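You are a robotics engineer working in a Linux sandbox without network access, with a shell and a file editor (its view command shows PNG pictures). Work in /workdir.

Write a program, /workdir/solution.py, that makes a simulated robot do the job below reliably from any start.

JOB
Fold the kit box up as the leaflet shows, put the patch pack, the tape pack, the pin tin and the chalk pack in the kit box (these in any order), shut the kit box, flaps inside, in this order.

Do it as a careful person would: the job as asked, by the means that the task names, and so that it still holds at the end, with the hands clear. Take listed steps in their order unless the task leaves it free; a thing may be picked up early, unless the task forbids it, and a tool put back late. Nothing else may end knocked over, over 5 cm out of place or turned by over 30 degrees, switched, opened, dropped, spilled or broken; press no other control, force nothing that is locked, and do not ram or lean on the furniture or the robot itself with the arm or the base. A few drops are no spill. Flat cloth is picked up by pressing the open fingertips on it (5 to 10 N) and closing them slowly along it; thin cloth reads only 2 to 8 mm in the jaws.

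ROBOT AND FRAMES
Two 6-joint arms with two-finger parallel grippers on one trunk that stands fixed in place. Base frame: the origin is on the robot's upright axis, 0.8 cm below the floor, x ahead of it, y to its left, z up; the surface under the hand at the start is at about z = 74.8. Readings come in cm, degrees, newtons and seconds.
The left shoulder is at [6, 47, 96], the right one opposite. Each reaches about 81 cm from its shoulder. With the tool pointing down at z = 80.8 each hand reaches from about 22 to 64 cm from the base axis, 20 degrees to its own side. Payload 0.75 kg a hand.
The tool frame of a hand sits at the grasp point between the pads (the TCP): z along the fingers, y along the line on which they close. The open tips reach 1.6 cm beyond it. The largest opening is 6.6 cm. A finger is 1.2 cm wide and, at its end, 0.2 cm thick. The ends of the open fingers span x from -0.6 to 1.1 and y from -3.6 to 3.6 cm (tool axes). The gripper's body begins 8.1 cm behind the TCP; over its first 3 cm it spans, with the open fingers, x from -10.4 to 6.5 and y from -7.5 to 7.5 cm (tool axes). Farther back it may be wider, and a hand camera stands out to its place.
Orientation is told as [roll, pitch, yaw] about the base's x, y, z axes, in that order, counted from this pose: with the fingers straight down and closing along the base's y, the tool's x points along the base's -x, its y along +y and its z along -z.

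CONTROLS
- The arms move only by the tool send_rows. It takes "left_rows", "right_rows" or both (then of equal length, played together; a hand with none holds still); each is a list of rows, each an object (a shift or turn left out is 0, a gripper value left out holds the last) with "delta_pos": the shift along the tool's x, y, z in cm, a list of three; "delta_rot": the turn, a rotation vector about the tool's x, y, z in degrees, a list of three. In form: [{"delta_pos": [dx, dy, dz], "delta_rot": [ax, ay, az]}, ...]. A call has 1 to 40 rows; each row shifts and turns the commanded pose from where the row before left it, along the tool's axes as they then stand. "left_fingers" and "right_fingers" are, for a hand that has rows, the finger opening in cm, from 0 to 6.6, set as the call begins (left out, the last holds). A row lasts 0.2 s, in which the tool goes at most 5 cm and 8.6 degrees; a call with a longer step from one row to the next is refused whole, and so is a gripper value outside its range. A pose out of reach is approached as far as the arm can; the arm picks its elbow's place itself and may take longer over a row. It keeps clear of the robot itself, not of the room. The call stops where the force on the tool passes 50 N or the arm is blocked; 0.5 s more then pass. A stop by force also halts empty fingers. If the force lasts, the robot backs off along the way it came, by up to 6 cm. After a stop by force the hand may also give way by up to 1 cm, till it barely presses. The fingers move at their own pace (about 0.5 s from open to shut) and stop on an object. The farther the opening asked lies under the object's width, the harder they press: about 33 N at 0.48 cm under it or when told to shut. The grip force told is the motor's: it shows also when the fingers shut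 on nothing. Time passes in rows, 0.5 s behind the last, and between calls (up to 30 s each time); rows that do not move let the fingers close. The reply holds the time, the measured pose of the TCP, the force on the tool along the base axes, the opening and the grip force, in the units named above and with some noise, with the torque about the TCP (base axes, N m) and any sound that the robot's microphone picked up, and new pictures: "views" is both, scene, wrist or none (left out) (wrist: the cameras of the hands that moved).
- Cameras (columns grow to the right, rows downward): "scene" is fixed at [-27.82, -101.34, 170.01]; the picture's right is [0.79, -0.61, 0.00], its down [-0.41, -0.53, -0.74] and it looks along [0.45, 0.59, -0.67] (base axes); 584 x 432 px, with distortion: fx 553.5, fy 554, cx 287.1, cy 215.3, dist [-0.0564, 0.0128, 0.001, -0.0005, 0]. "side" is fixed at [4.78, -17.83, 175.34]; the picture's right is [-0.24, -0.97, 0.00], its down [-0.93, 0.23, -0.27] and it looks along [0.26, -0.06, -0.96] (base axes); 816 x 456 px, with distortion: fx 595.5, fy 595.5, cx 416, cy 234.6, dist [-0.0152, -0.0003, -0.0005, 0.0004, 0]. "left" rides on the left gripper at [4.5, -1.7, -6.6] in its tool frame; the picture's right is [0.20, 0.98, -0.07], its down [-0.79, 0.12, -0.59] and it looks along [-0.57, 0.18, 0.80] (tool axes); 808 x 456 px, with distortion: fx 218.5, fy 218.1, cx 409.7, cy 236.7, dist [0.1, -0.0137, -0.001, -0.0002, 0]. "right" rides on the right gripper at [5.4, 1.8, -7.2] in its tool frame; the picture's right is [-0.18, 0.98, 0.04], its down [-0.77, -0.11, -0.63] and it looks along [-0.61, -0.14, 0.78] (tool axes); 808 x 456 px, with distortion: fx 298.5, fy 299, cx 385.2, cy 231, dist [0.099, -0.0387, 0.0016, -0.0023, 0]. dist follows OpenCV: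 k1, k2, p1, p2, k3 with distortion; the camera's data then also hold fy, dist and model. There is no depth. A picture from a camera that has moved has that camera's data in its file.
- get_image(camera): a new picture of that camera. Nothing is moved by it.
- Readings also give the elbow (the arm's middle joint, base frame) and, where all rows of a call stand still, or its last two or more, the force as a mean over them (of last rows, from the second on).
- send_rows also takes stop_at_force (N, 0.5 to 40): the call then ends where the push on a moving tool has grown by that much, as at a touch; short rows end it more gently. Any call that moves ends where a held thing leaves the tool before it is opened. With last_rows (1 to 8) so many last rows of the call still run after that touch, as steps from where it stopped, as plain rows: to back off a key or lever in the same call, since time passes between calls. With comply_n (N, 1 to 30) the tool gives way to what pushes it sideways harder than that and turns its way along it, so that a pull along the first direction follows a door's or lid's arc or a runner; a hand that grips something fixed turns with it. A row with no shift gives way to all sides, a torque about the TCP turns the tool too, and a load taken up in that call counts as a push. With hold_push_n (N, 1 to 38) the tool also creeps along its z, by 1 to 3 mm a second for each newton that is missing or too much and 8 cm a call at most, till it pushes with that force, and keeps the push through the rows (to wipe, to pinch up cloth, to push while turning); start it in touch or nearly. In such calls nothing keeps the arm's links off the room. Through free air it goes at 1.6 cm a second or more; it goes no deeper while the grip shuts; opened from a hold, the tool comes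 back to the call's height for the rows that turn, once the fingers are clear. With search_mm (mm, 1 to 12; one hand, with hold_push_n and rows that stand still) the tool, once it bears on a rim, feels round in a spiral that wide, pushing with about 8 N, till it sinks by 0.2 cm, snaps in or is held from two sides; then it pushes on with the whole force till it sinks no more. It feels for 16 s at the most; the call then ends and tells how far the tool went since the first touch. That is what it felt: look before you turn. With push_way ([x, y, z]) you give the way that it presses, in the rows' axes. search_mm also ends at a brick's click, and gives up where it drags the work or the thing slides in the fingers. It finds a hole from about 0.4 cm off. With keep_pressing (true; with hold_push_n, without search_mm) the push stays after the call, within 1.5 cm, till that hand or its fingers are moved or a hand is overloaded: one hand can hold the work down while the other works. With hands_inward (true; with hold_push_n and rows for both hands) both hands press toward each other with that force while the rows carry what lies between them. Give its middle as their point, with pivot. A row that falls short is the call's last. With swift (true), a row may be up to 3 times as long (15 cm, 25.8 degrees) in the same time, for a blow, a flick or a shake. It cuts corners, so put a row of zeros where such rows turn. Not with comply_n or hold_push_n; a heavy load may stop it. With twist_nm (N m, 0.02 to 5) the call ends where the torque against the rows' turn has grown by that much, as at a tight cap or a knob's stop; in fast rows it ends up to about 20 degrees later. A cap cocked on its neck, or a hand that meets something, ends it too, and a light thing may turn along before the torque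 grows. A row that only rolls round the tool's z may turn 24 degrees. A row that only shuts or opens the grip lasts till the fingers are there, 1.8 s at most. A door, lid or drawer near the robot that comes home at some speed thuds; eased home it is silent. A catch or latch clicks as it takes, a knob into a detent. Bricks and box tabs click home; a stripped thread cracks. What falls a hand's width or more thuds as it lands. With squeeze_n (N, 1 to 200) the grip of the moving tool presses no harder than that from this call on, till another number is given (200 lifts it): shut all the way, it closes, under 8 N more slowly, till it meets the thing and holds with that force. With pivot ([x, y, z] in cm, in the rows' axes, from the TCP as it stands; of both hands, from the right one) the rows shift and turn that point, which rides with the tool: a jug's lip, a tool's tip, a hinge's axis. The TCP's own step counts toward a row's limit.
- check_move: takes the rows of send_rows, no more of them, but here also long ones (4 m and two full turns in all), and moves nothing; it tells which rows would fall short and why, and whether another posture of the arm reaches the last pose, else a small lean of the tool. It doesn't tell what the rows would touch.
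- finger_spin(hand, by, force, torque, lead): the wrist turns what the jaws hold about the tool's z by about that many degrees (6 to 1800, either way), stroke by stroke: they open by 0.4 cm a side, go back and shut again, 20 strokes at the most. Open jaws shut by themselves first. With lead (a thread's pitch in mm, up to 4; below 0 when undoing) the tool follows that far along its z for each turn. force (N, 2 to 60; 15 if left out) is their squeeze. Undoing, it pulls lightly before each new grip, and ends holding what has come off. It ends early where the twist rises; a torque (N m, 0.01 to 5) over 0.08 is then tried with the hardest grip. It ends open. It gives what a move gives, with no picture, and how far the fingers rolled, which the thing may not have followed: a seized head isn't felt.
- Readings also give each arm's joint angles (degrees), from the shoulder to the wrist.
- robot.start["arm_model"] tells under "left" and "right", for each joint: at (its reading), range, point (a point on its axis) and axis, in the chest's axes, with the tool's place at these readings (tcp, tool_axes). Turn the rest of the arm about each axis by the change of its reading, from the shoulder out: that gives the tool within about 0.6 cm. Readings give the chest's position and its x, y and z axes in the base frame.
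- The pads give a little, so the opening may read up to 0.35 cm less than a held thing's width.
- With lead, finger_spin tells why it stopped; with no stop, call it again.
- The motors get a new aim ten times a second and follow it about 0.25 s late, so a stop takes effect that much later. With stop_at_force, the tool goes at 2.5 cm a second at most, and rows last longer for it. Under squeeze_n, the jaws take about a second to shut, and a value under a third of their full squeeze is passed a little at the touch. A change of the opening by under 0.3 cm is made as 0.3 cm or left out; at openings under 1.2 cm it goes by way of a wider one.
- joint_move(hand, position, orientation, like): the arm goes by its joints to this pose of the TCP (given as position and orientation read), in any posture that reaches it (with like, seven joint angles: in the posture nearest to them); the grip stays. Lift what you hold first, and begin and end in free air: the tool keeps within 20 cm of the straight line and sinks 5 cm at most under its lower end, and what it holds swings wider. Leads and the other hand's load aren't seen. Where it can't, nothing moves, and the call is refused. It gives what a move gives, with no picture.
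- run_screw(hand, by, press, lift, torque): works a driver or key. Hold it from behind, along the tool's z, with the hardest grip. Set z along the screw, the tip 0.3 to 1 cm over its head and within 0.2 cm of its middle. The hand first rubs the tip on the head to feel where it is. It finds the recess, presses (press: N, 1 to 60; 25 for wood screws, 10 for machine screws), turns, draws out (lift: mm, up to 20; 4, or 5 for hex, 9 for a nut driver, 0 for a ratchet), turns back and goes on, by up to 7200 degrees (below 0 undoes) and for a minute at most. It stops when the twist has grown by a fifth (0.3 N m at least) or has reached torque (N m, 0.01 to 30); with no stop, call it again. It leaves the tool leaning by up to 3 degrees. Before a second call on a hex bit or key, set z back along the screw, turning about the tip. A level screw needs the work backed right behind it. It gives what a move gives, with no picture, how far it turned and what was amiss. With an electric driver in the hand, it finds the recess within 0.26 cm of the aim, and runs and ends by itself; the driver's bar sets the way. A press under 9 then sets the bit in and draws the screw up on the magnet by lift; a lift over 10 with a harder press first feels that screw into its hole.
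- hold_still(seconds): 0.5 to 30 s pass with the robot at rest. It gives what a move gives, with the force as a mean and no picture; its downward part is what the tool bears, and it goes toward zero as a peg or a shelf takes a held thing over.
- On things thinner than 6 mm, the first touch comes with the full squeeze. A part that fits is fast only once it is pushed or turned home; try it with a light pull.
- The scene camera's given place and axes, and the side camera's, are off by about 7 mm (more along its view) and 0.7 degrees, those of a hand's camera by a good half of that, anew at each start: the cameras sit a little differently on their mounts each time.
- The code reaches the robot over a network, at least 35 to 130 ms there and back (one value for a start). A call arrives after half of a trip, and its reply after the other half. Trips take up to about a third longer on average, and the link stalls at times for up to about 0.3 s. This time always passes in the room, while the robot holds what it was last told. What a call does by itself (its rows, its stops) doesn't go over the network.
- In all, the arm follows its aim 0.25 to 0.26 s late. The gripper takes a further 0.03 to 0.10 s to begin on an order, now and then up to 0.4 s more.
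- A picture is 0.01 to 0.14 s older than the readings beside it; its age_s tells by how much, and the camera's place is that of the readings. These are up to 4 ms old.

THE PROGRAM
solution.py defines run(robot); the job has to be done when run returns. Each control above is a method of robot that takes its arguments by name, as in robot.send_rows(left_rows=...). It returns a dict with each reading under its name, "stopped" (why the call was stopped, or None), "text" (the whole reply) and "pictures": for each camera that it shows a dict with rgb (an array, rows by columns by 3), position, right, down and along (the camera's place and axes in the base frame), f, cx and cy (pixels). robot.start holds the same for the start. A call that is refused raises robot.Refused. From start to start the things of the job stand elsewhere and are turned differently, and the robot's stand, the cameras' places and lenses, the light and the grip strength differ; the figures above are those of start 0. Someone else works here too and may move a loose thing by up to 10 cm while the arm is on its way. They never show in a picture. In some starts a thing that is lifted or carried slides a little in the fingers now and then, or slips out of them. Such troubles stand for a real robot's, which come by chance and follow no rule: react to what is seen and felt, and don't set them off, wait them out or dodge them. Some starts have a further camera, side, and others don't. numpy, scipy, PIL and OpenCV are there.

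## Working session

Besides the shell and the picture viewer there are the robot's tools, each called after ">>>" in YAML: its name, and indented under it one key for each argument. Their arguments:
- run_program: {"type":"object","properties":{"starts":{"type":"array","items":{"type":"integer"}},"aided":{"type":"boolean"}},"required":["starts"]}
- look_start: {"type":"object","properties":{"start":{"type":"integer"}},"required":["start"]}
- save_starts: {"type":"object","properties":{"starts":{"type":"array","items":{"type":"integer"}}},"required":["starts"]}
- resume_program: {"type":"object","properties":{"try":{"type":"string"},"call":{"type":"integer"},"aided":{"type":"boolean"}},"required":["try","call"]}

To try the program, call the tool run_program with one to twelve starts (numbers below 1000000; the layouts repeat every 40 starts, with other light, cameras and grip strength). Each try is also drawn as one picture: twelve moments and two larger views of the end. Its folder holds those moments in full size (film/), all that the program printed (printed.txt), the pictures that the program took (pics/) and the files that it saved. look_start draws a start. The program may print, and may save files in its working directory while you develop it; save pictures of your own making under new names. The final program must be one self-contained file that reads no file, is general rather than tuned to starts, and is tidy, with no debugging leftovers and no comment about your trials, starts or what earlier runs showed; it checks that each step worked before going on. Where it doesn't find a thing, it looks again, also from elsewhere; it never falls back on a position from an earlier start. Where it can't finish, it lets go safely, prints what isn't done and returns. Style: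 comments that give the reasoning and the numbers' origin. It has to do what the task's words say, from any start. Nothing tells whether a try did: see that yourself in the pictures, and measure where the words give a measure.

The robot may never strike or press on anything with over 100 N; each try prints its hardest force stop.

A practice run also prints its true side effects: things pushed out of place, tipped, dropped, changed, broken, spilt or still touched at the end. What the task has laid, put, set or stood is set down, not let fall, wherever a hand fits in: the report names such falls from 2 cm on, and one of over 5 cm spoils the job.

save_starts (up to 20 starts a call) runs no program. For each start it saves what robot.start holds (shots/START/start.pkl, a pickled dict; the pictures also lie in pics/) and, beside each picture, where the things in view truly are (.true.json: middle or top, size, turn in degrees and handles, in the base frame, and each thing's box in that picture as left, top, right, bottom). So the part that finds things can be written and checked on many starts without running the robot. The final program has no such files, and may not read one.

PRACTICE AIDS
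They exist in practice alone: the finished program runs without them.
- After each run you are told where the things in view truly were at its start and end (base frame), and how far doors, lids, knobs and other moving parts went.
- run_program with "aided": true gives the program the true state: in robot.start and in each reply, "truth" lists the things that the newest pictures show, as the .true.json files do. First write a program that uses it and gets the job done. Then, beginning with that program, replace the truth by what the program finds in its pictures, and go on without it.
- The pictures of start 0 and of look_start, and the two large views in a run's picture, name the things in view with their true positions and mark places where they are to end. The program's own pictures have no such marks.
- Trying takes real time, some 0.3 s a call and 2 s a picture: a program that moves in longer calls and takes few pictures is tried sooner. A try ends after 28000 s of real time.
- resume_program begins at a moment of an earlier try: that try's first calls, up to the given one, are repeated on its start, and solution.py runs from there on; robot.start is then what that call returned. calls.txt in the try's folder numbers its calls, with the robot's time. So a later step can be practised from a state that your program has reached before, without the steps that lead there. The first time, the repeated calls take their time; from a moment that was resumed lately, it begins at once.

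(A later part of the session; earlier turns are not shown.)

```bash
cd /workdir && cat src/p1.py src/p2.py
```

```text
"""Fold the kit box, pack the four things and shut the lid with its flaps inside.

Lengths are in cm, angles in degrees (joint vectors in radians), forces in N.
A pose is (point, axes); a hand's point lies midway between its fingertips.

The box frame has its origin on the table under the middle of the floor panel,
Y towards the front wall and X towards the side wall that is farther from the robot.

Three properties of the card shape every step:
  * A crease keeps about 0.6 of the largest angle it was held at, so a panel that
    has to stand upright is bent to about 150 degrees first.
  * Card edges stick on the fingers (friction about 1.3), so a finger follows the
    arc of the panel that it moves and is never meant to slide on it.
  * The blank slides under a fraction of a newton, so a finger always holds it down.
"""
from collections import namedtuple
from functools import cached_property
from itertools import combinations, product

import cv2
import numpy as np
from scipy import ndimage
from scipy.spatial import cKDTree
from scipy.spatial.transform import Rotation

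HANDS = ("left", "right")
EX, EY, UP = np.eye(3)
OPEN = 6.6


class Setback(Exception):
    """A step did not go as it should; it can be tried again after a new look."""


# ---------------------------------------------------------------- geometry

def cos(degrees):
    return np.cos(np.radians(degrees))


def sin(degrees):
    return np.sin(np.radians(degrees))


def norm(v):
    return np.linalg.norm(v, axis=-1)


def unit(v):
    v = np.asarray(v, float)
    return v / (norm(v)[..., None] + 1e-12)


def other(hand):
    return HANDS[hand == "left"]


def about(index, radians):
    """Rotation matrices about the x, y or z axis (index 0, 1, 2), for any array of angles."""
    i, j = (index + 1) % 3, (index + 2) % 3
    R = np.zeros(np.shape(radians) + (3, 3))
    R[..., index, index] = 1
    R[..., i, i] = R[..., j, j] = np.cos(radians)
    R[..., j, i] = np.sin(radians)
    R[..., i, j] = -R[..., j, i]
    return R


def turn(axis, degrees):
    return cv2.Rodrigues(np.radians(degrees) * np.asarray(axis, float))[0]


def frame(z, y):
    """Tool axes with the fingers along z, closing as nearly as possible along y."""
    z = unit(z)
    y = unit(y - z * np.dot(y, z))
    return np.column_stack([np.cross(y, z), y, z])


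def turn_between(a, b):
    """Rotation vector from pose a to pose b, in a's axes and in degrees."""
    return np.degrees(Rotation.from_matrix(a[1].T @ b[1]).as_rotvec())


def blend(a, b, t):
    return a[0] + (b[0] - a[0]) * t, a[1] @ turn(turn_between(a, b), t)


def steps_between(a, b, shift, degrees):
    return max(1, int(np.ceil(max(norm(b[0] - a[0]) / shift, norm(turn_between(a, b)) / degrees))))


def shifted(pose, by):
    return pose[0] + by, pose[1]


def wrapped(degrees, period=360):
    return (degrees + period / 2) % period - period / 2


# ---------------------------------------------------------------- the arms

# Link geometry, as robot.start["arm_model"] gives it.
SHOULDER = {"left": np.array([6.0, 47.0, 96.0]), "right": np.array([6.0, -47.0, 96.0])}
UPPER_ARM, FOREARM, WRIST_TO_TIP, TCP_TO_TIP = 30.585, 30.0, 21.63, 1.65
UPPER_ARM_CRANK = np.radians(11.23)
FLANGE = np.array([[0, 0, 1.0], [0, 1, 0], [-1, 0, 0]])
POINTING_DOWN = np.diag([-1.0, 1.0, -1.0])
READING_SIGN = {"left": np.array([-1, 1, 1, -1, 1, -1]), "right": np.ones(6)}

# Working range of the joints: a little inside their limits, and with the wrist bent
# by 12 degrees or more, since its two rolls swing wildly when it is straight.
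JOINT_LOW = np.array([-100, -95, 5, -110, 12, -172])
JOINT_HIGH = np.array([100, 68, 165, 110, 123, 172])

# How far each joint trails its command, identified from commanded against read angles:
# degrees per N m of outer load, degrees per N m of own weight, and the friction band.
JOINT_GIVE = np.array([0.8, 0.15, 0.12, 0.85, 0.32, 3.5])
JOINT_SAG = np.array([0, -0.152, -0.114, -0.75, -0.3, 0])
JOINT_BAND = np.array([0.1, 0.166, 0.38, 0.18, 0.23, 0.2])
JOINT_BAND_PER_LOAD = np.array([0, 0.094, 0, 0, 0, 0])

# Spheres (x, y, z, radius; tool axes, from the fingertips) that cover the gripper's body:
# finger rail, bracket on the -x side, camera on the +x side, motor and wrist.
BODY = np.array([
    (0, 5.5, -11.5, 2.2), (0, -5.5, -11.5, 2.2), (0, 2.2, -12, 2.7), (0, -2.2, -12, 2.7),
    (-8.7, 0, -13.3, 2.9), (-5, 0, -14, 2.3), (5, 1.4, -8.8, 1.5), (5, -1.4, -8.8, 1.5),
    (3, 0, -11.5, 2.0), (0, 0, -16.5, 3.2), (0, 0, -21.6, 3.6)])


def hand_spheres(opening):
    """BODY followed by spheres along the two tapered fingers."""
    fingers = [(0, side * (opening / 2 + out), z, radius) for side in (1, -1)
               for out, z, radius in ((0.9, -8, 1.9), (0.7, -5, 1.7), (0.3, -2, 0.9))]
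    return np.vstack([BODY, fingers])


def carried_by(pose, points):
    """Points given in the axes of a pose (or of an array of poses), in the outer frame."""
    return pose[0][..., None, :] + points[..., :3] @ np.swapaxes(pose[1], -1, -2)


def chain(hand, q):
    """The hand's pose, and a point on each joint's axis with that axis."""
    waist = about(2, q[0])
    elbow = SHOULDER[hand] + (waist @ about(1, q[1] + UPPER_ARM_CRANK))[:, 2] * UPPER_ARM
    forearm = waist @ about(1, q[1] + q[2] - np.pi / 2)
    wrist = elbow + forearm[:, 0] * FOREARM
    rolled = forearm @ about(0, q[3])
    axes = rolled @ about(1, q[4]) @ about(0, q[5]) @ FLANGE
    points = np.array([SHOULDER[hand], SHOULDER[hand], elbow, wrist, wrist, wrist])
    lines = np.array([UP, waist[:, 1], waist[:, 1], forearm[:, 0], rolled[:, 1], axes[:, 2]])
    return (wrist + axes[:, 2] * WRIST_TO_TIP, axes), points, lines


def forward(hand, q):
    return chain(hand, q)[0]


def inverse(hand, pose):
    """Joint angles for a pose (or an array of poses), and the room left in cm.

    The room is negative out of reach; 4 degrees to a joint's limit count as 1 cm.
    """
    point, axes = pose
    wrist = point - axes[..., 2] * WRIST_TO_TIP - SHOULDER[hand]
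    out, span = norm(wrist[..., :2]), norm(wrist)
    waist = np.arctan2(wrist[..., 1], wrist[..., 0])
    corner = (UPPER_ARM ** 2 + span ** 2 - FOREARM ** 2) / (2 * UPPER_ARM * span)
    lean = np.arctan2(out, wrist[..., 2]) - np.arccos(np.clip(corner, -1, 1))
    dip = np.arctan2(UPPER_ARM * np.cos(lean) - wrist[..., 2], out - UPPER_ARM * np.sin(lean))
    M = about(1, -dip) @ about(2, -waist) @ axes @ FLANGE.T
    shoulder = lean - UPPER_ARM_CRANK
    q = np.stack([waist, shoulder, dip - shoulder + np.pi / 2,
                  np.arctan2(M[..., 1, 0], -M[..., 2, 0]), np.arccos(np.clip(M[..., 0, 0], -1, 1)),
                  np.arctan2(M[..., 0, 1], M[..., 0, 2])], axis=-1)
    to_limits = np.minimum(np.degrees(q) - JOINT_LOW, JOINT_HIGH - np.degrees(q)).min(axis=-1)
    return q, np.minimum(to_limits / 4, UPPER_ARM + FOREARM - 0.6 - span)


def weight_torques(pose, points, lines):
    """Torque (N m) of the arm's own weight about each joint, from three lumped masses."""
    lumps = ((1, 0.8, 0.3 * points[1] + 0.7 * points[2]),
             (2, 0.75, 0.4 * points[2] + 0.6 * points[3]),
             (5, 0.75, points[3] + pose[1] @ [-1, 0, 8]))
    torques = np.zeros(6)
    for last, mass, centre in lumps:
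        torques[:last + 1] += force_torques(centre, -UP * mass * 9.81, points, lines)[:last + 1]
    return torques


def force_torques(at, force, points, lines):
    return np.sum(np.cross((at - points) / 100, force) * lines, axis=1)


def read_pose(reply, hand):
    axes = Rotation.from_euler("xyz", reply[hand + "_orientation"], degrees=True).as_matrix()
    axes = axes @ POINTING_DOWN
    return reply[hand + "_position"] + axes[:, 2] * TCP_TO_TIP, axes


def tool_centre(pose):
    return shifted(pose, -pose[1][:, 2] * TCP_TO_TIP)


class Arm:
    """One arm's calibration, and the command that makes its soft joints end up at their aim."""

    def __init__(self, hand, reply):
        self.hand = hand
        self.offset = np.zeros(6)            # true joint angles minus read ones
        self.mount = camera_mount(reply, hand)
        self.mat_colours = []                # the mat as this arm's camera has shown it so far
        self.sent = read_pose(reply, hand)   # the pose that the robot was last told
        self.q = inverse(hand, self.sent)[0]  # the joint readings aimed at
        self.way = np.zeros(6)               # direction in which each joint last moved
        self.trim = np.zeros(6)              # degrees added after a look at the readings
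        self.force = np.zeros(3)             # force that the fingertips are to exert
        self.shut = False                    # whether the fingers were last told to shut

    def pose(self):
        return forward(self.hand, self.q + self.offset)

    def solve(self, pose):
        q, room = inverse(self.hand, pose)
        if room < -0.5:
            raise Setback(f"a pose is out of the {self.hand} hand's reach")
        return q - self.offset

    def command_for(self, q):
        """Aim at q and return the pose to send: q plus sag, friction band and load."""
        change = np.degrees(q - self.q)
        self.q = q
        self.way = np.clip(self.way + change / 0.1, -1, 1)
        self.trim *= np.exp(-np.abs(change).max() / 15)
        pose, points, lines = chain(self.hand, q)
        weight = weight_torques(pose, points, lines)
        lag = (JOINT_SAG * weight + self.way * (JOINT_BAND + JOINT_BAND_PER_LOAD * np.abs(weight))
               + JOINT_GIVE * force_torques(pose[0], self.force, points, lines) + self.trim)
        return forward(self.hand, q + np.radians(lag))


class Drive:
    """Moves both hands through true poses, and keeps the latest readings."""

    def __init__(self, robot):
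        self.robot = robot
        self.reply = robot.start
        self.arms = {hand: Arm(hand, robot.start) for hand in HANDS}
        self.clicks = 0

    def aim(self, hand):
        return self.arms[hand].pose()

    def joints(self, hand):
        return inverse(hand, read_pose(self.reply, hand))[0]

    def at(self, hand):
        return forward(hand, self.joints(hand) + self.arms[hand].offset)

    def opening(self, hand):
        return self.reply[hand + "_opening"]

    def push(self, hand):
        return self.reply[hand + "_wrist_force"][2]

    def take(self, reply):
        self.reply = reply
        self.clicks += sum(line.count("click") for line in reply["text"].split("\n")
                           if line.startswith("heard"))

    def wait(self, seconds):
        self.take(self.robot.hold_still(seconds=seconds))

    def play(self, tracks, **options):
        """Run joint tracks of equal length, cut into rows of legal size and calls of 40."""
        rows = {hand: [] for hand in tracks}
        for hand, arm in self.arms.items():
            arm.shut = options.get(hand + "_fingers", not arm.shut) == 0
        for qs in zip(*tracks.values()):
            legs = {hand: (self.arms[hand].sent, self.arms[hand].command_for(q))
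                    for hand, q in zip(tracks, qs)}
            count = max(steps_between(a, b, 4.5, 8.4) for a, b in legs.values())
            for hand, (a, b) in legs.items():
                poses = [tool_centre(blend(a, b, i / count)) for i in range(count + 1)]
                rows[hand] += [{"delta_pos": (p[1].T @ (n[0] - p[0])).tolist(),
                                "delta_rot": turn_between(p, n).tolist()}
                               for p, n in zip(poses, poses[1:])]
                self.arms[hand].sent = b
        for first in range(0, max(map(len, rows.values())), 40):
            part = {hand + "_rows": rows[hand][first:first + 40] for hand in tracks}
            self.take(self.robot.send_rows(**part, **options))
            if self.reply["stopped"]:
                return self.after_stop(tracks, options)

    def after_stop(self, tracks, options):
        """The robot takes card between half-open jaws for a held thing; then the move just goes on."""
        aims = {hand: (arm.q, arm.force) for hand, arm in self.arms.items()}
        for hand in HANDS:
            self.start_from_readings(hand)
        if "left the tool" not in self.reply["stopped"] or all(self.arms[hand].shut for hand in tracks):
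            raise Setback(f"the move was {self.reply['stopped']}")
        leader = next(iter(tracks))
        left = len(tracks[leader]) - norm(tracks[leader] - self.joints(leader)).argmin()
        for hand, (_, force) in aims.items():
            self.arms[hand].force = force
        self.play({hand: tracks.get(hand, [aims[hand][0]] * left)[-left:] for hand in HANDS}, **options)

    def start_from_readings(self, hand):
        """After a stop the robot holds the pose that it has got to."""
        arm = self.arms[hand]
        arm.force, arm.way, arm.trim = np.zeros(3), np.zeros(6), np.zeros(6)
        arm.q = self.joints(hand)
        arm.sent = arm.command_for(arm.q)

    def move_both(self, paths, step=2.5, degrees=6.5, still=0, **options):
        """Go straight through lists of poses, at most step cm and so many degrees a row."""
        paths = {hand: [self.aim(hand)] + path for hand, path in paths.items()}
        tracks = {hand: [] for hand in paths}
        for legs in zip(*(zip(path, path[1:]) for path in paths.values())):
            count = max(steps_between(a, b, step, degrees) for a, b in legs)
            for hand, (a, b) in zip(paths, legs):
                tracks[hand] += [self.arms[hand].solve(blend(a, b, (i + 1) / count))
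                                 for i in range(count)]
        self.play({hand: track + track[-1:] * still for hand, track in tracks.items()}, **options)

    def move(self, hand, *poses, fingers=None, **options):
        if fingers is not None:
            options[hand + "_fingers"] = float(np.clip(fingers, 0, OPEN))
        self.move_both({hand: list(poses) or [self.aim(hand)]}, **options)

    def rise(self, hand, height, **options):
        """Take the load off the fingertips, then go straight up as far as the arm reaches."""
        self.arms[hand].force = np.zeros(3)
        poses = [shifted(self.aim(hand), UP * h) for h in np.linspace(0, height, 5)]
        self.move(hand, *[p for p in poses if inverse(hand, p)[1] > -0.5], step=4, **options)

    def settle(self, hand, most=1.2):
        """Read what the lag model has missed, so that the next move makes up for it."""
        arm = self.arms[hand]
        miss = norm(self.at(hand)[0] - arm.pose()[0])
        if miss > most:
            raise Setback(f"the {hand} hand is held {miss:.1f} cm off its aim")
        arm.trim += 0.7 * np.degrees(arm.q - self.joints(hand))

    def keep_push(self, hand, newtons):
        """Correct the downward push of the next move by what the last reading lacks."""
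        force = self.arms[hand].force
        force[2] = np.clip(force[2] - 0.7 * (newtons - self.push(hand)), -2 * newtons, 0)

    def press(self, hand, pose, newtons):
        """From just above a surface: line up, touch down and bear on it."""
        self.move(hand, shifted(pose, UP * 0.7))
        self.settle(hand)
        self.move(hand, pose, step=0.35)
        self.arms[hand].force = -UP * 0.7 * newtons
        for _ in range(4):
            self.move(hand)
            if self.push(hand) > 0.85 * newtons:
                return
            self.keep_push(hand, newtons)
        if self.push(hand) < 0.5 * newtons:
            raise Setback(f"the {hand} hand found nothing to press on")

    def resend(self, hand):
        """Rows are relative, so tell the robot the absolute pose again whenever it is safe."""
        arm = self.arms[hand]
        point, axes = tool_centre(arm.sent)
        angles = Rotation.from_matrix(axes @ POINTING_DOWN).as_euler("xyz", degrees=True)
        posture = np.insert(np.degrees(arm.q) * READING_SIGN[hand], 2, 0)
        try:
            self.take(self.robot.joint_move(
                hand=hand, position=point.tolist(), orientation=angles.tolist(), like=posture.tolist()))
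        except self.robot.Refused:
            pass
        if norm(self.at(hand)[0] - arm.pose()[0]) > 2.5:
            self.start_from_readings(hand)
            raise Setback(f"the {hand} hand did not get where it was sent")


# ---------------------------------------------------------------- the box

CARD = 0.3   # thickness; every crease turns about the middle of it
WALL = 5.3   # height of all four walls

# A panel hangs on its parent by a crease that lies `at` cm from the middle in direction
# `out`. The outlines are the die-cut of the flat blank, measured in top views.
Panel = namedtuple("Panel", "parent out at width outline")


def die_cut():
    def mirrored(*half):
        return list(half) + [(-x, y) for x, y in half[::-1]]

    panels = {
        "floor": Panel(None, EY, 0, 0, mirrored((8.65, -8.16), (8.65, 8.16))),
        "front": Panel("floor", EY, 8.16, WALL, mirrored((8.7, 8.16), (8.7, 13.46))),
        "rim": Panel("front", EY, 13.46, 0.68, mirrored((8.4, 13.46), (8.4, 14.14))),
        "inner": Panel("rim", EY, 14.14, 5.06, mirrored((8.4, 14.14), (8.05, 19.2))),
        "back": Panel("floor", -EY, 8.16, WALL, mirrored((8.55, -13.45), (8.55, -8.16))),
        "lid": Panel("back", -EY, 13.45, 15.35, mirrored((8.2, -28.8), (8.2, -13.45))),
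        "tuck": Panel("lid", -EY, 28.8, 4.5, mirrored((6.5, -33.3), (7.6, -28.8)))}
    ear = [(8.95, 7.85), (13.75, 7.85), (13.75, 11.9), (12.7, 13.8), (8.95, 13.8)]
    wing = [(8.2, -14.1), (9.0, -14.4), (10.2, -15.4), (11.5, -17.1), (12.6, -19.0),
            (12.6, -26.4), (8.2, -28.1)]
    side = [(8.65, -7.85), (13.95, -7.85), (13.95, 7.85), (8.65, 7.85)]
    tab = [(3.1, 19.2), (6.4, 19.2), (6.3, 19.5), (3.2, 19.5)]
    for name, s in (("far", 1), ("near", -1)):
        wall = name + " side"
        panels[wall] = Panel("floor", s * EX, 8.65, WALL, np.multiply(side, (s, 1)))
        panels[name + " front ear"] = Panel(wall, EY, 7.81, 6.0, np.multiply(ear, (s, 1)))
        panels[name + " back ear"] = Panel(wall, -EY, 7.81, 6.0, np.multiply(ear, (s, -1)))
        panels[name + " wing"] = Panel("lid", s * EX, 8.2, 4.4, np.multiply(wing, (s, 1)))
        panels[name + " tab"] = Panel("inner", EY, 19.2, 0.3, np.multiply(tab, (s, 1)))
    return panels


PANELS = die_cut()


def hangs_on(name, creases):
    """Whether a panel moves with one of these creases."""
    return name is not None and (name in creases or hangs_on(PANELS[name].parent, creases))


def panel_sides(outline):
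    """Start, end and outward normal of each side of a convex outline."""
    starts = np.column_stack([outline, np.zeros(len(outline))])
    ends = np.roll(starts, -1, axis=0)
    normals = unit(np.cross(ends - starts, UP))
    outward = np.sign(np.sum(normals * (starts - starts.mean(axis=0)), axis=1))
    return starts, ends, normals * outward[:, None]


SIDES = [panel_sides(panel.outline) for panel in PANELS.values()]


def edge_samples(spacing=0.7):
    """Along both faces of every panel's rim: panel number, point, rim normal, face normal."""
    rows = []
    for number, sides in enumerate(SIDES):
        for start, end, normal in zip(*sides):
            count = round(norm(end - start) / spacing)
            for i, face in product(range(count), (1, -1)):
                point = start + (end - start) * (i + 0.5) / count + UP * CARD * (face > 0)
                rows.append((number, point, normal, UP * face))
    return [np.array(column) for column in zip(*rows)]


EDGE_PANEL, EDGE_POINT, EDGE_NORMAL, EDGE_FACE = edge_samples()


def panel_poses(angles):
    """For each panel, the pose that takes points of the flat blank into the box frame."""
    poses = {None: (np.zeros(3), np.eye(3))}
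    for name, panel in PANELS.items():
        crease = panel.out * panel.at + UP * CARD / 2
        bend = turn([panel.out[1], -panel.out[0], 0], angles[name])
        point, axes = poses[panel.parent]
        poses[name] = point + axes @ (crease - bend @ crease), axes @ bend
    del poses[None]
    return poses


def folded_edges(angles):
    """The edge samples of the folded card in the box frame: points, rim and face normals."""
    points, axes = (np.array(part)[EDGE_PANEL] for part in zip(*panel_poses(angles).values()))
    at, normal, face = (np.einsum("nij,nj->ni", axes, v) for v in (EDGE_POINT, EDGE_NORMAL, EDGE_FACE))
    return points + at, normal, face


def card_cloud(angles):
    """Points all over the folded card (rims, and two rings inside them), for clearances."""
    points = folded_edges(angles)[0]
    middles = np.array([points[EDGE_PANEL == n].mean(axis=0) for n in range(len(PANELS))])[EDGE_PANEL]
    return np.vstack([points[::4], (0.3 * middles + 0.7 * points)[::8], (0.7 * middles + 0.3 * points)[::16]])


def first_card_hit(angles, eye, points):
    """Where the rays from eye through points first meet card (1 = at the point, inf = never)."""
    first = np.full(len(points), np.inf)
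    for (origin, axes), (starts, _, normals) in zip(panel_poses(angles).values(), SIDES):
        source, rays = (eye - origin) @ axes, (points - eye) @ axes
        t = (CARD / 2 - source[2]) / (rays[:, 2] + 1e-12)
        inside = ((source + rays * t[:, None]) @ normals.T <= np.sum(starts * normals, axis=1)).all(axis=1)
        first = np.where(inside & (t > 0), np.minimum(first, t), first)
    return first


def place_pose(place, table):
    """Pose of the box frame for a place (x, y, turn) or an array of places."""
    place = np.asarray(place, float)
    point = place.copy()
    point[..., 2] = table
    return point, about(2, np.radians(place[..., 2]))


class Box:
    """What is known of the box: where it lies and how far each crease is bent."""

    def __init__(self, table):
        self.table = table
        self.place = None
        self.angles = dict.fromkeys(PANELS, 0.0)
        self.clicked = False   # whether the inner wall's tabs were heard going home

    def pose(self):
        return place_pose(self.place, self.table)

    def lid_angles(self):
        """The back wall's angle and the lid's, both counted from the table."""
        return np.cumsum([self.angles["back"], self.angles["lid"]])

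    def to_world(self, pose):
        origin, axes = self.pose()
        return origin + axes @ pose[0], axes @ pose[1]

    def to_box(self, points):
        origin, axes = self.pose()
        return (points - origin) @ axes
```

```bash
cd /workdir && cat src/p3.py src/p4.py
```

```text
# ---------------------------------------------------------------- pictures

def arm_spheres(hand, q, opening):
    """Centres and radii of spheres that cover the hand and the forearm."""
    pose, points, _ = chain(hand, q)
    spheres = hand_spheres(opening)
    forearm = np.linspace(points[2], points[3], 7)[:-1]
    return np.vstack([carried_by(pose, spheres), forearm]), np.append(spheres[:, 3], [3.5] * 6)


def camera_mount(reply, hand):
    """The hand camera's pose in the hand's axes, as the robot tells it."""
    picture = reply["pictures"][hand]
    point, axes = read_pose(reply, hand)
    camera_axes = np.column_stack([picture["right"], picture["down"], picture["along"]])
    return (picture["position"] - point) @ axes, Rotation.from_matrix(axes.T @ camera_axes).as_matrix()


def sample(image, pixels):
    """Values of an image at an array of pixel positions (0 outside)."""
    flat = np.asarray(pixels, np.float32).reshape(len(pixels), -1, 2)
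    values = cv2.remap(image, flat, None, cv2.INTER_LINEAR) if len(flat) else np.zeros(0)
    return values.reshape(pixels.shape[:-1] + image.shape[2:])


class View:
    """A hand camera's picture, freed of its lens distortion."""

    def __init__(self, drive, hand):
        picture = drive.reply["pictures"][hand]
        self.arm, self.q = drive.arms[hand], drive.joints(hand)
        self.focal = np.array([picture["f"], picture.get("fy", picture["f"])])
        self.centre = np.array([picture["cx"], picture["cy"]])
        lens = np.array([[self.focal[0], 0, self.centre[0]], [0, self.focal[1], self.centre[1]], [0, 0, 1]])
        distortion = np.asarray(picture.get("dist", np.zeros(5)), float)
        rgb = np.asarray(picture["rgb"], np.uint8)
        self.rgb = cv2.undistort(rgb, lens, distortion)
        framed = cv2.undistort(np.full(rgb.shape[:2], 255, np.uint8), lens, distortion) == 255
        self.clear = ndimage.binary_erosion(framed & ~self.hidden(drive), iterations=2).astype(np.uint8)
        self.note_mat()

    def note_mat(self):
        """Of all large things the green mat has the least red; that gives this camera's cast."""
        coarse = cv2.GaussianBlur(self.rgb.astype(np.float32), (0, 0), 3)[self.clear > 0] + 10
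        red = coarse[:, 0] / coarse[:, 1]
        mat = coarse[red <= np.percentile(red, 6)]
        self.arm.mat_colours.append(np.append(np.median(mat[:, ::2] / mat[:, 1:2], axis=0), np.median(mat[:, 1])))

    @cached_property
    def marks(self):
        """Tell colours by their log ratios to green, against the mat's: that cancels shadows.

        In red, card then has about 0.2 and the patch pack 0.75; in blue, the tape pack
        has 0.5 and the chalk pack -0.8. Warmth is about 0.15 on the mat and 1 on card.
        """
        mat_red, mat_blue, brightness = np.percentile(self.arm.mat_colours, 35, axis=0)
        red, green, blue = cv2.split(cv2.GaussianBlur(self.rgb.astype(np.float32), (0, 0), 0.9) + 10)
        redness, blueness = np.log(red / green / mat_red), np.log(blue / green / mat_blue)
        mat = (redness < 0.085) & (blueness < 0.2) & (self.clear > 0)
        if mat.mean() > 0.02:
            brightness = np.median(green[mat])
        warmth = np.float32((red - 0.92 * mat_red * green) / (0.6 * brightness))
        return {"warmth": warmth, "shade": np.log(green), "mat": mat, "patch pack": redness > 0.48,
                "tape pack": blueness > 0.22, "chalk pack": (blueness < -0.44) & (redness > 0.2),
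                "pin tin": warmth > 0.42}   # the tin is as green as the mat, but its label is white

    def pose(self):
        point, axes = forward(self.arm.hand, self.q + self.arm.offset)
        return point + axes @ self.arm.mount[0], axes @ self.arm.mount[1]

    def pixels(self, points):
        eye, axes = self.pose()
        local = (points - eye) @ axes
        return self.centre + self.focal * local[..., :2] / np.maximum(local[..., 2:], 0.1)

    def rays(self, pixels):
        across = (pixels - self.centre) / self.focal
        return unit(np.concatenate([across, np.ones_like(across[..., :1])], axis=-1)) @ self.pose()[1].T

    def hidden(self, drive):
        """The pixels that this hand's own fingers or the other arm may cover."""
        hand, second = self.arm.hand, drive.arms[other(self.arm.hand)]
        centres, radii = arm_spheres(second.hand, second.q + second.offset, drive.opening(second.hand))
        half = drive.opening(hand) / 2
        fingers = np.vstack([np.linspace((0.3, side * (half + 0.2), 0, 1.0), (x, side * (half + 1.7), -8, 2.3), 16)
                             for side, x in product((1, -1), (1.4, -1.5))])
        centres = np.vstack([centres, carried_by(drive.at(hand), fingers)]) - self.pose()[0]
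        radii = np.append(radii + 1.5, fingers[:, 3])
        rows, columns = self.rgb.shape[:2]
        rays = self.rays(np.dstack(np.meshgrid(np.arange(2, columns, 4), np.arange(2, rows, 4))))
        covered = (rays @ centres.T > np.sqrt(np.maximum(norm(centres) ** 2 - radii ** 2, 0))).any(axis=-1)
        return cv2.resize(covered.astype(np.uint8), (columns, rows)) > 0


# ---------------------------------------------------------------- finding the box

def contours(view, box, among=slice(None)):
    """The edge samples at which a panel ends for this camera, their outward ways, and the eye."""
    numbers = np.arange(len(EDGE_POINT))[among]
    points, normals, faces = (part[among] for part in folded_edges(box.angles))
    eye = box.to_box(view.pose()[0])
    rays = unit(points - eye)
    outward = unit(np.cross(np.cross(normals, faces), rays))
    outward *= np.sign(np.sum(outward * (normals + faces), axis=1))[:, None]
    keep = np.sum(normals * rays, axis=1) * np.sum(faces * rays, axis=1) < 0
    return numbers[keep], points[keep], outward[keep], eye


def silhouette(view, box, among=slice(None)):
    """Those of the contours that have no card beside them."""
    numbers, points, outward, eye = contours(view, box, among)
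    keep = np.isinf(first_card_hit(box.angles, eye, points + 0.55 * outward))
    return numbers[keep], points[keep], outward[keep]


def outline_contrast(view, pose, points, outward, width):
    """How much warmer the picture is just inside an outline than outside, for each box pose."""
    inside, outside = (view.pixels(carried_by(pose, points + outward * way)) for way in (-width, width))
    fall = sample(view.marks["warmth"], inside) - sample(view.marks["warmth"], outside)
    return (sample(view.clear, inside) * sample(view.clear, outside) * np.clip(fall, -0.2, 0.5)).sum(axis=-1)


def search_place(views, box, reach, degrees, unsure=()):
    """Move the box to the place within reach that suits the pictures best, coarse to fine.

    Panels that hang on one of the `unsure` creases have no say.
    """
    sure = np.flatnonzero(np.array([not hangs_on(name, unsure) for name in PANELS])[EDGE_PANEL])
    while reach > 0.5:
        shifts = np.linspace(-reach, reach, 15)
        changes = np.array(list(product(shifts, shifts, np.linspace(-degrees, degrees, 17))))
        poses, among = place_pose(box.place + changes, box.table), sure[::3 if reach > 3 else 1]
        scores = sum(outline_contrast(view, poses, *silhouette(view, box, among)[1:], max(reach / 8, 0.25))
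                     for view in views)
        box.place = box.place + changes[np.argmax(scores - norm(changes / (reach, reach, degrees)))]
        reach, degrees = reach / 4, degrees / 4


def agreement(view, box):
    """Evidence for the box's shape: contours that show count for it, those that do not count against it.

    In front of other card, a contour shows only as a change of brightness.
    """
    _, points, outward, eye = contours(view, box)
    behind = (first_card_hit(box.angles, eye, points + 0.4 * outward) - 1) * norm(points - eye)
    across = points[:, None] + outward[:, None] * np.linspace(-0.3, 0.3, 5)[:, None]
    pixels = view.pixels(carried_by(box.pose(), across))
    warmth, shade = sample(view.marks["warmth"], pixels), sample(view.marks["shade"], pixels)
    change = np.minimum(np.ptp(shade, axis=1), 0.4)
    evidence = np.where(np.isinf(behind), np.clip(warmth[:, 0] - warmth[:, -1], change / 2, 0.4), change)
    on_mat = sample(np.uint8(view.marks["mat"]), pixels)[:, 0]
    return np.sum((behind > 0.7) * sample(view.clear, pixels).all(axis=1) * (evidence - 0.18 - 0.2 * on_mat))


def match_edges(view, box, reach):
    """Across the expected outline, find the steepest fall of warmth within `reach` degrees."""
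    numbers, points, outward = silhouette(view, box)
    expected = view.pixels(carried_by(box.pose(), points))
    rim = np.cross(outward, points - box.to_box(view.pose()[0]))
    across = unit(view.pixels(carried_by(box.pose(), points + unit(rim) * 0.05)) - expected)[:, ::-1] * (-1, 1)
    pixels = np.radians(reach) * view.focal[0]
    steps = np.arange(-round(pixels) - 1.5, round(pixels) + 1.6, 0.5)
    lines = expected[:, None] + across[:, None] * steps[:, None]
    profile = sample(view.marks["warmth"], lines)
    fall = (profile[:, :-4] - profile[:, 4:]) * sample(view.clear, lines)[:, 2:-2]
    best = (fall * (1 - 0.4 * (steps[2:-2] / pixels) ** 2))[:, 1:-1].argmax(axis=1)
    before, peak, after = (fall[np.arange(len(best)), best + i] for i in range(3))
    found = steps[best + 3] + 0.25 * np.clip((before - after) / np.minimum(before - 2 * peak + after, -1e-6), -2, 2)
    good = (peak > 0.12) & (np.minimum(before, after) > 0) & (np.abs(found) < pixels - 0.3)
    return numbers[good], (expected + across * found[:, None])[good], across[good]


def fit_edges(views, box, apply, spread, reaches):
    """Adjust some unknowns, of the given prior spread, till the model's outline lies on the seen one.

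    Returns the share of the outline in view that then has an edge within 1.5 pixels.
    """
    x = np.zeros(len(spread))

    def misses(values):
        apply(values * spread)
        points = carried_by(box.pose(), folded_edges(box.angles)[0])
        return np.concatenate([np.sum((view.pixels(points[numbers]) - seen) * across, axis=1)
                               for view, (numbers, seen, across) in zip(views, matches)])

    for reach in reaches:
        matches = [match_edges(view, box, reach) for view in views]
        miss = misses(x)
        slopes = np.column_stack([(misses(x + step) - miss) / 0.01 for step in np.eye(len(x)) * 0.01])
        change, noise = np.zeros(len(x)), reach * 1.2   # pixels; wrong matches lie farther off
        for _ in range(4):
            weighted = slopes.T / (noise ** 2 + (miss + slopes @ change) ** 2) / 4
            change = -np.linalg.solve(weighted @ slopes + np.eye(len(x)), weighted @ miss + x)
        x += change
        miss = misses(x)
    in_view = sum(sample(view.clear, view.pixels(carried_by(box.pose(), silhouette(view, box)[1]))).sum()
                  for view in views)
    return np.sum(np.abs(miss) < 1.5) / max(in_view, 60)


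def calibrate(views, box, arms):
    """The flat blank is the target for the joints' zero errors, the camera mounts and the table."""
    place, table, before = box.place, box.table, [(arm, arm.offset, arm.mount) for arm in arms]

    def apply(x):
        box.place, box.table = place + x[:3], table + x[3]
        for (arm, offset, mount), values in zip(before, x[4:].reshape(-1, 12)):
            arm.offset = offset + np.radians(values[:6])
            arm.mount = mount[0] + values[6:9], turn(values[9:], 1) @ mount[1]

    # The spreads follow the robot's data sheet: wrist errors of a few degrees, mounts 4 mm off.
    per_arm = [1.2, 0.6, 0.6, 2.5, 2.5, 2.5] + [0.3] * 3 + [0.4] * 3
    return fit_edges(views, box, apply, np.array([3, 3, 6, 1] + per_arm * len(before)),
                     (7, 6, 5, 4, 3, 2, 1.3, 0.8, 0.6))


def outline_score(views, box, width=0.25):
    return sum(outline_contrast(view, box.pose(), *silhouette(view, box)[1:], width) for view in views)


def was_moved(view, box):
    """Whether a view shows the box clearly better at some other place than at the known one."""
    here, score = box.place, outline_score([view], box, 0.6)
    outline = view.pixels(carried_by(box.pose(), silhouette(view, box)[1]))
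    if score > 0.22 * sample(view.clear, outline).sum():
        return False
    search_place([view], box, 12, 30)
    if outline_score([view], box, 0.6) > 2 * score + 12 and norm((box.place - here) * (1, 1, 0.2)) > 1.5:
        return True
    box.place = here
    return False


def refit(views, box, creases=()):
    """Fit the box's place and some creases that are roughly known; returns the share that fits."""
    place, angles = box.place, dict(box.angles)

    def apply(x):
        box.place = place + x[:3]
        box.angles.update({name: angles[name] + change for name, change in zip(creases, x[3:])})

    return fit_edges(views, box, apply, np.array([0.7, 0.7, 2] + [3] * len(creases)), (3, 2, 1.3, 0.8, 0.6))


def track(views, box, scans, reach):
    """Find the box's place, then the best of each scan's combinations of angles, and refit them all."""
    creases = [name for scan in scans for name in scan]
    search_place(views, box, reach, 3 + 3 * reach, [name for scan in scans for name in scan if np.ptp(scan[name]) > 45])
    for scan in scans:
        scores = {}
        for angles in product(*scan.values()):
            box.angles.update(zip(scan, angles))
            scores[angles] = sum(agreement(view, box) for view in views)
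        box.angles.update(zip(scan, max(scores, key=scores.get)))
    return refit(views, box, creases)


# ---------------------------------------------------------------- finding the things, mapping the table

# Usual length and width; each varies by some percent. All four are about 2 cm high.
SIZES = {"patch pack": (5.5, 5.5), "tape pack": (7.8, 3.9), "chalk pack": (5.2, 3.8), "pin tin": (4.7, 4.7)}
TIN_LABEL = 0.72   # diameter of the label over that of the tin
MAP_LOW, MAP_HIGH = np.array([0, -85]), np.array([90, 65])


class Thing(namedtuple("Thing", "middle heading length width")):
    """A pack or the tin as it lies: the middle of its underside, and the way of its length."""

    @property
    def radius(self):
        return np.hypot(self.length, self.width) / 2

    def cloud(self):
        local = np.array(list(product(np.linspace(-0.5, 0.5, 8), np.linspace(-0.5, 0.5, 6), (0.2, 1.8))))
        return carried_by((self.middle, turn(UP, self.heading)), local * (self.length, self.width, 1))


def map_grid(cell, height):
    x, y = np.meshgrid(*(np.arange(low, high, cell) for low, high in zip(MAP_LOW, MAP_HIGH)), indexing="ij")
    return np.dstack([x, y, np.full_like(x, height, float)])


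def votes(views, names, cell, heights):
    """For each mark and map cell, the share of the views that show it there at all heights.

    Steep views count most. Where no view reaches, the share is 0.
    """
    grids = [np.float32(map_grid(cell, height)) for height in heights]
    marked, seen = dict.fromkeys(names, 0.0), 0.03
    for view in views:
        pixels = [np.float32(view.pixels(grid)) for grid in grids]
        sight = np.float32(view.pose()[0]) - grids[0]
        weight = (sight[..., 2] / norm(sight)) ** 4 * np.all([sample(view.clear, p) for p in pixels], axis=0)
        seen = seen + weight
        for name in names:
            marked[name] += weight * np.all([sample(np.uint8(view.marks[name]), p) for p in pixels], axis=0)
    return {name: marked[name] / seen for name in names}


def blobs(mask, cell):
    """Map points of each blob in a mask, and of each pair of them: a label parts a pack in two."""
    labels, _ = ndimage.label(ndimage.binary_opening(ndimage.binary_closing(mask)))
    parts = [np.float32(MAP_LOW + (np.argwhere(labels[window] == number) + [w.start for w in window]) * cell)
             for number, window in enumerate(ndimage.find_objects(labels), start=1)]
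    parts = [part for part in parts if len(part) * cell ** 2 > 1.5]
    return parts + [np.vstack(pair) for pair in combinations(parts, 2) if norm(pair[0][0] - pair[1][0]) < 9]


def find_things(views, expected, level, within, cell=0.2):
    """For each name in `expected`, the blob of its colour that is most like it and nearest.

    A spot belongs to a pack's footprint where its colour shows both near the bottom and
    at the top, which takes the side faces out of slanting views.
    """
    shares = votes(views, list(SIZES)[:3], cell, [level + 1.8, level + 0.6])
    shares.update(votes(views, ["pin tin"], cell, [level + 2.1]))
    found = {}
    for name in expected:
        (length, width), tin, least = SIZES[name], name == "pin tin", 1.0
        for points in blobs(shares[name] > 0.5, cell):
            middle, sides, heading = cv2.minAreaRect(points)
            filled = cv2.contourArea(cv2.convexHull(points)) / np.prod(sides)
            long, short = (np.sort(sides)[::-1] + cell / 2) / (TIN_LABEL if tin else 1)
            thing = Thing(np.append(middle, level), heading + 90 * (sides[0] < sides[1]), long, short)
            away = norm(thing.middle - expected[name])
            cost = (1.2 * (abs(np.log(long / length)) + abs(np.log(short / width)))
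                    + 2 * abs(filled - (0.82 if tin else 0.93)) + away / 70)
            free = all(norm(thing.middle - t.middle) > 2.5 for n, t in found.items() if n != name)
            if cost < least and away < within and free:
                found[name], least = thing, cost
    return found


def platform_gap(points):
    """Distance to the slab that carries the arms (x under 18, z 77 to 84, from check_move).

    The robot keeps its command clear of it, and that of a pressing hand lies 2 cm below the hand.
    """
    ahead, off_level = points[..., 0] - 18.7, np.abs(points[..., 2] - 81.5) - 4.5
    return np.where((ahead > 0) & (off_level > 0), np.hypot(ahead, off_level), np.maximum(ahead, off_level))


class Room:
    """The table's outline, and the distance to whatever stands on it besides the job's things."""

    def __init__(self, views, box, things):
        self.table = box.table
        ground = map_grid(1, box.table)
        share = votes(views, ["mat"], 0.5, [box.table])["mat"]
        share = ndimage.minimum_filter(ndimage.median_filter(share, 3), 2)[::2, ::2]
        from_above = first_card_hit(box.angles, UP * 999, box.to_box(ground).reshape(-1, 3))
        taken = np.isfinite(from_above).reshape(share.shape)
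        for points in [carried_by(box.pose(), card_cloud(box.angles))] + [t.cloud() for t in things]:
            taken |= cKDTree(points).query(ground)[0] < 1.7
        labels, _ = ndimage.label(ndimage.binary_opening((share > 0.5) | taken, iterations=2))
        open_mat = (labels == np.bincount(labels[taken]).argmax()) & ~taken

        # The table's edges and the leaflet's foot all run the same two ways.
        slope = np.gradient(ndimage.gaussian_filter(np.maximum(share, taken), 1.5))
        telling = ~ndimage.binary_dilation(taken, iterations=3) & (ground[..., 0] > 22)
        self.axes = turn(UP, np.angle(np.sum(telling * (slope[0] + 1j * slope[1]) ** 4), deg=True) / 4)[:, :2]
        along = ground[open_mat] @ self.axes
        self.low, self.high = np.percentile(along, [0.2, 99.8], axis=0)

        blocked = (share < 0.35) & ~taken & (self.inside(ground) > 2.5) & (ground[..., 0] > 20)
        behind_things = ndimage.binary_dilation(taken, iterations=2)   # mat that they merely hide
        labels, count = ndimage.label(blocked & (~behind_things | ndimage.binary_opening(blocked, np.ones((3, 3)))))
        behind_box = box.to_world((np.zeros(3), np.eye(3)))[0] + self.axes[:, 0] * 30
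        leaflet = np.bincount(labels[(labels > 0) & (norm(ground - behind_box) < 20)], minlength=1).argmax()
        solid = np.zeros(share.shape + (45,), bool)
        for number in range(1, count + 1):
            spot = labels == number
            if number == leaflet:   # 27 cm tall, leaning back by 36 degrees
                for z in range(28):
                    solid[..., z] |= ndimage.shift(spot, self.axes[:2, 0] * 0.7 * z, order=0)
            else:                   # its height is not seen: take it for as tall as it is broad
                solid[spot, :min(round(1.2 * np.sqrt(spot.sum())), 13)] = True
        self.distance = np.float32(ndimage.distance_transform_edt(~solid) - ndimage.distance_transform_edt(solid))

    def inside(self, points):
        """How far points lie inside the table's edges."""
        along = points @ self.axes
        return np.minimum(along - self.low, self.high - along).min(axis=-1)

    def gap(self, points):
        cells = np.moveaxis(points - np.append(MAP_LOW, self.table), -1, 0)
        standing = ndimage.map_coordinates(self.distance, cells, order=1, mode="nearest") - 0.5
        return np.minimum(standing, platform_gap(points))
```

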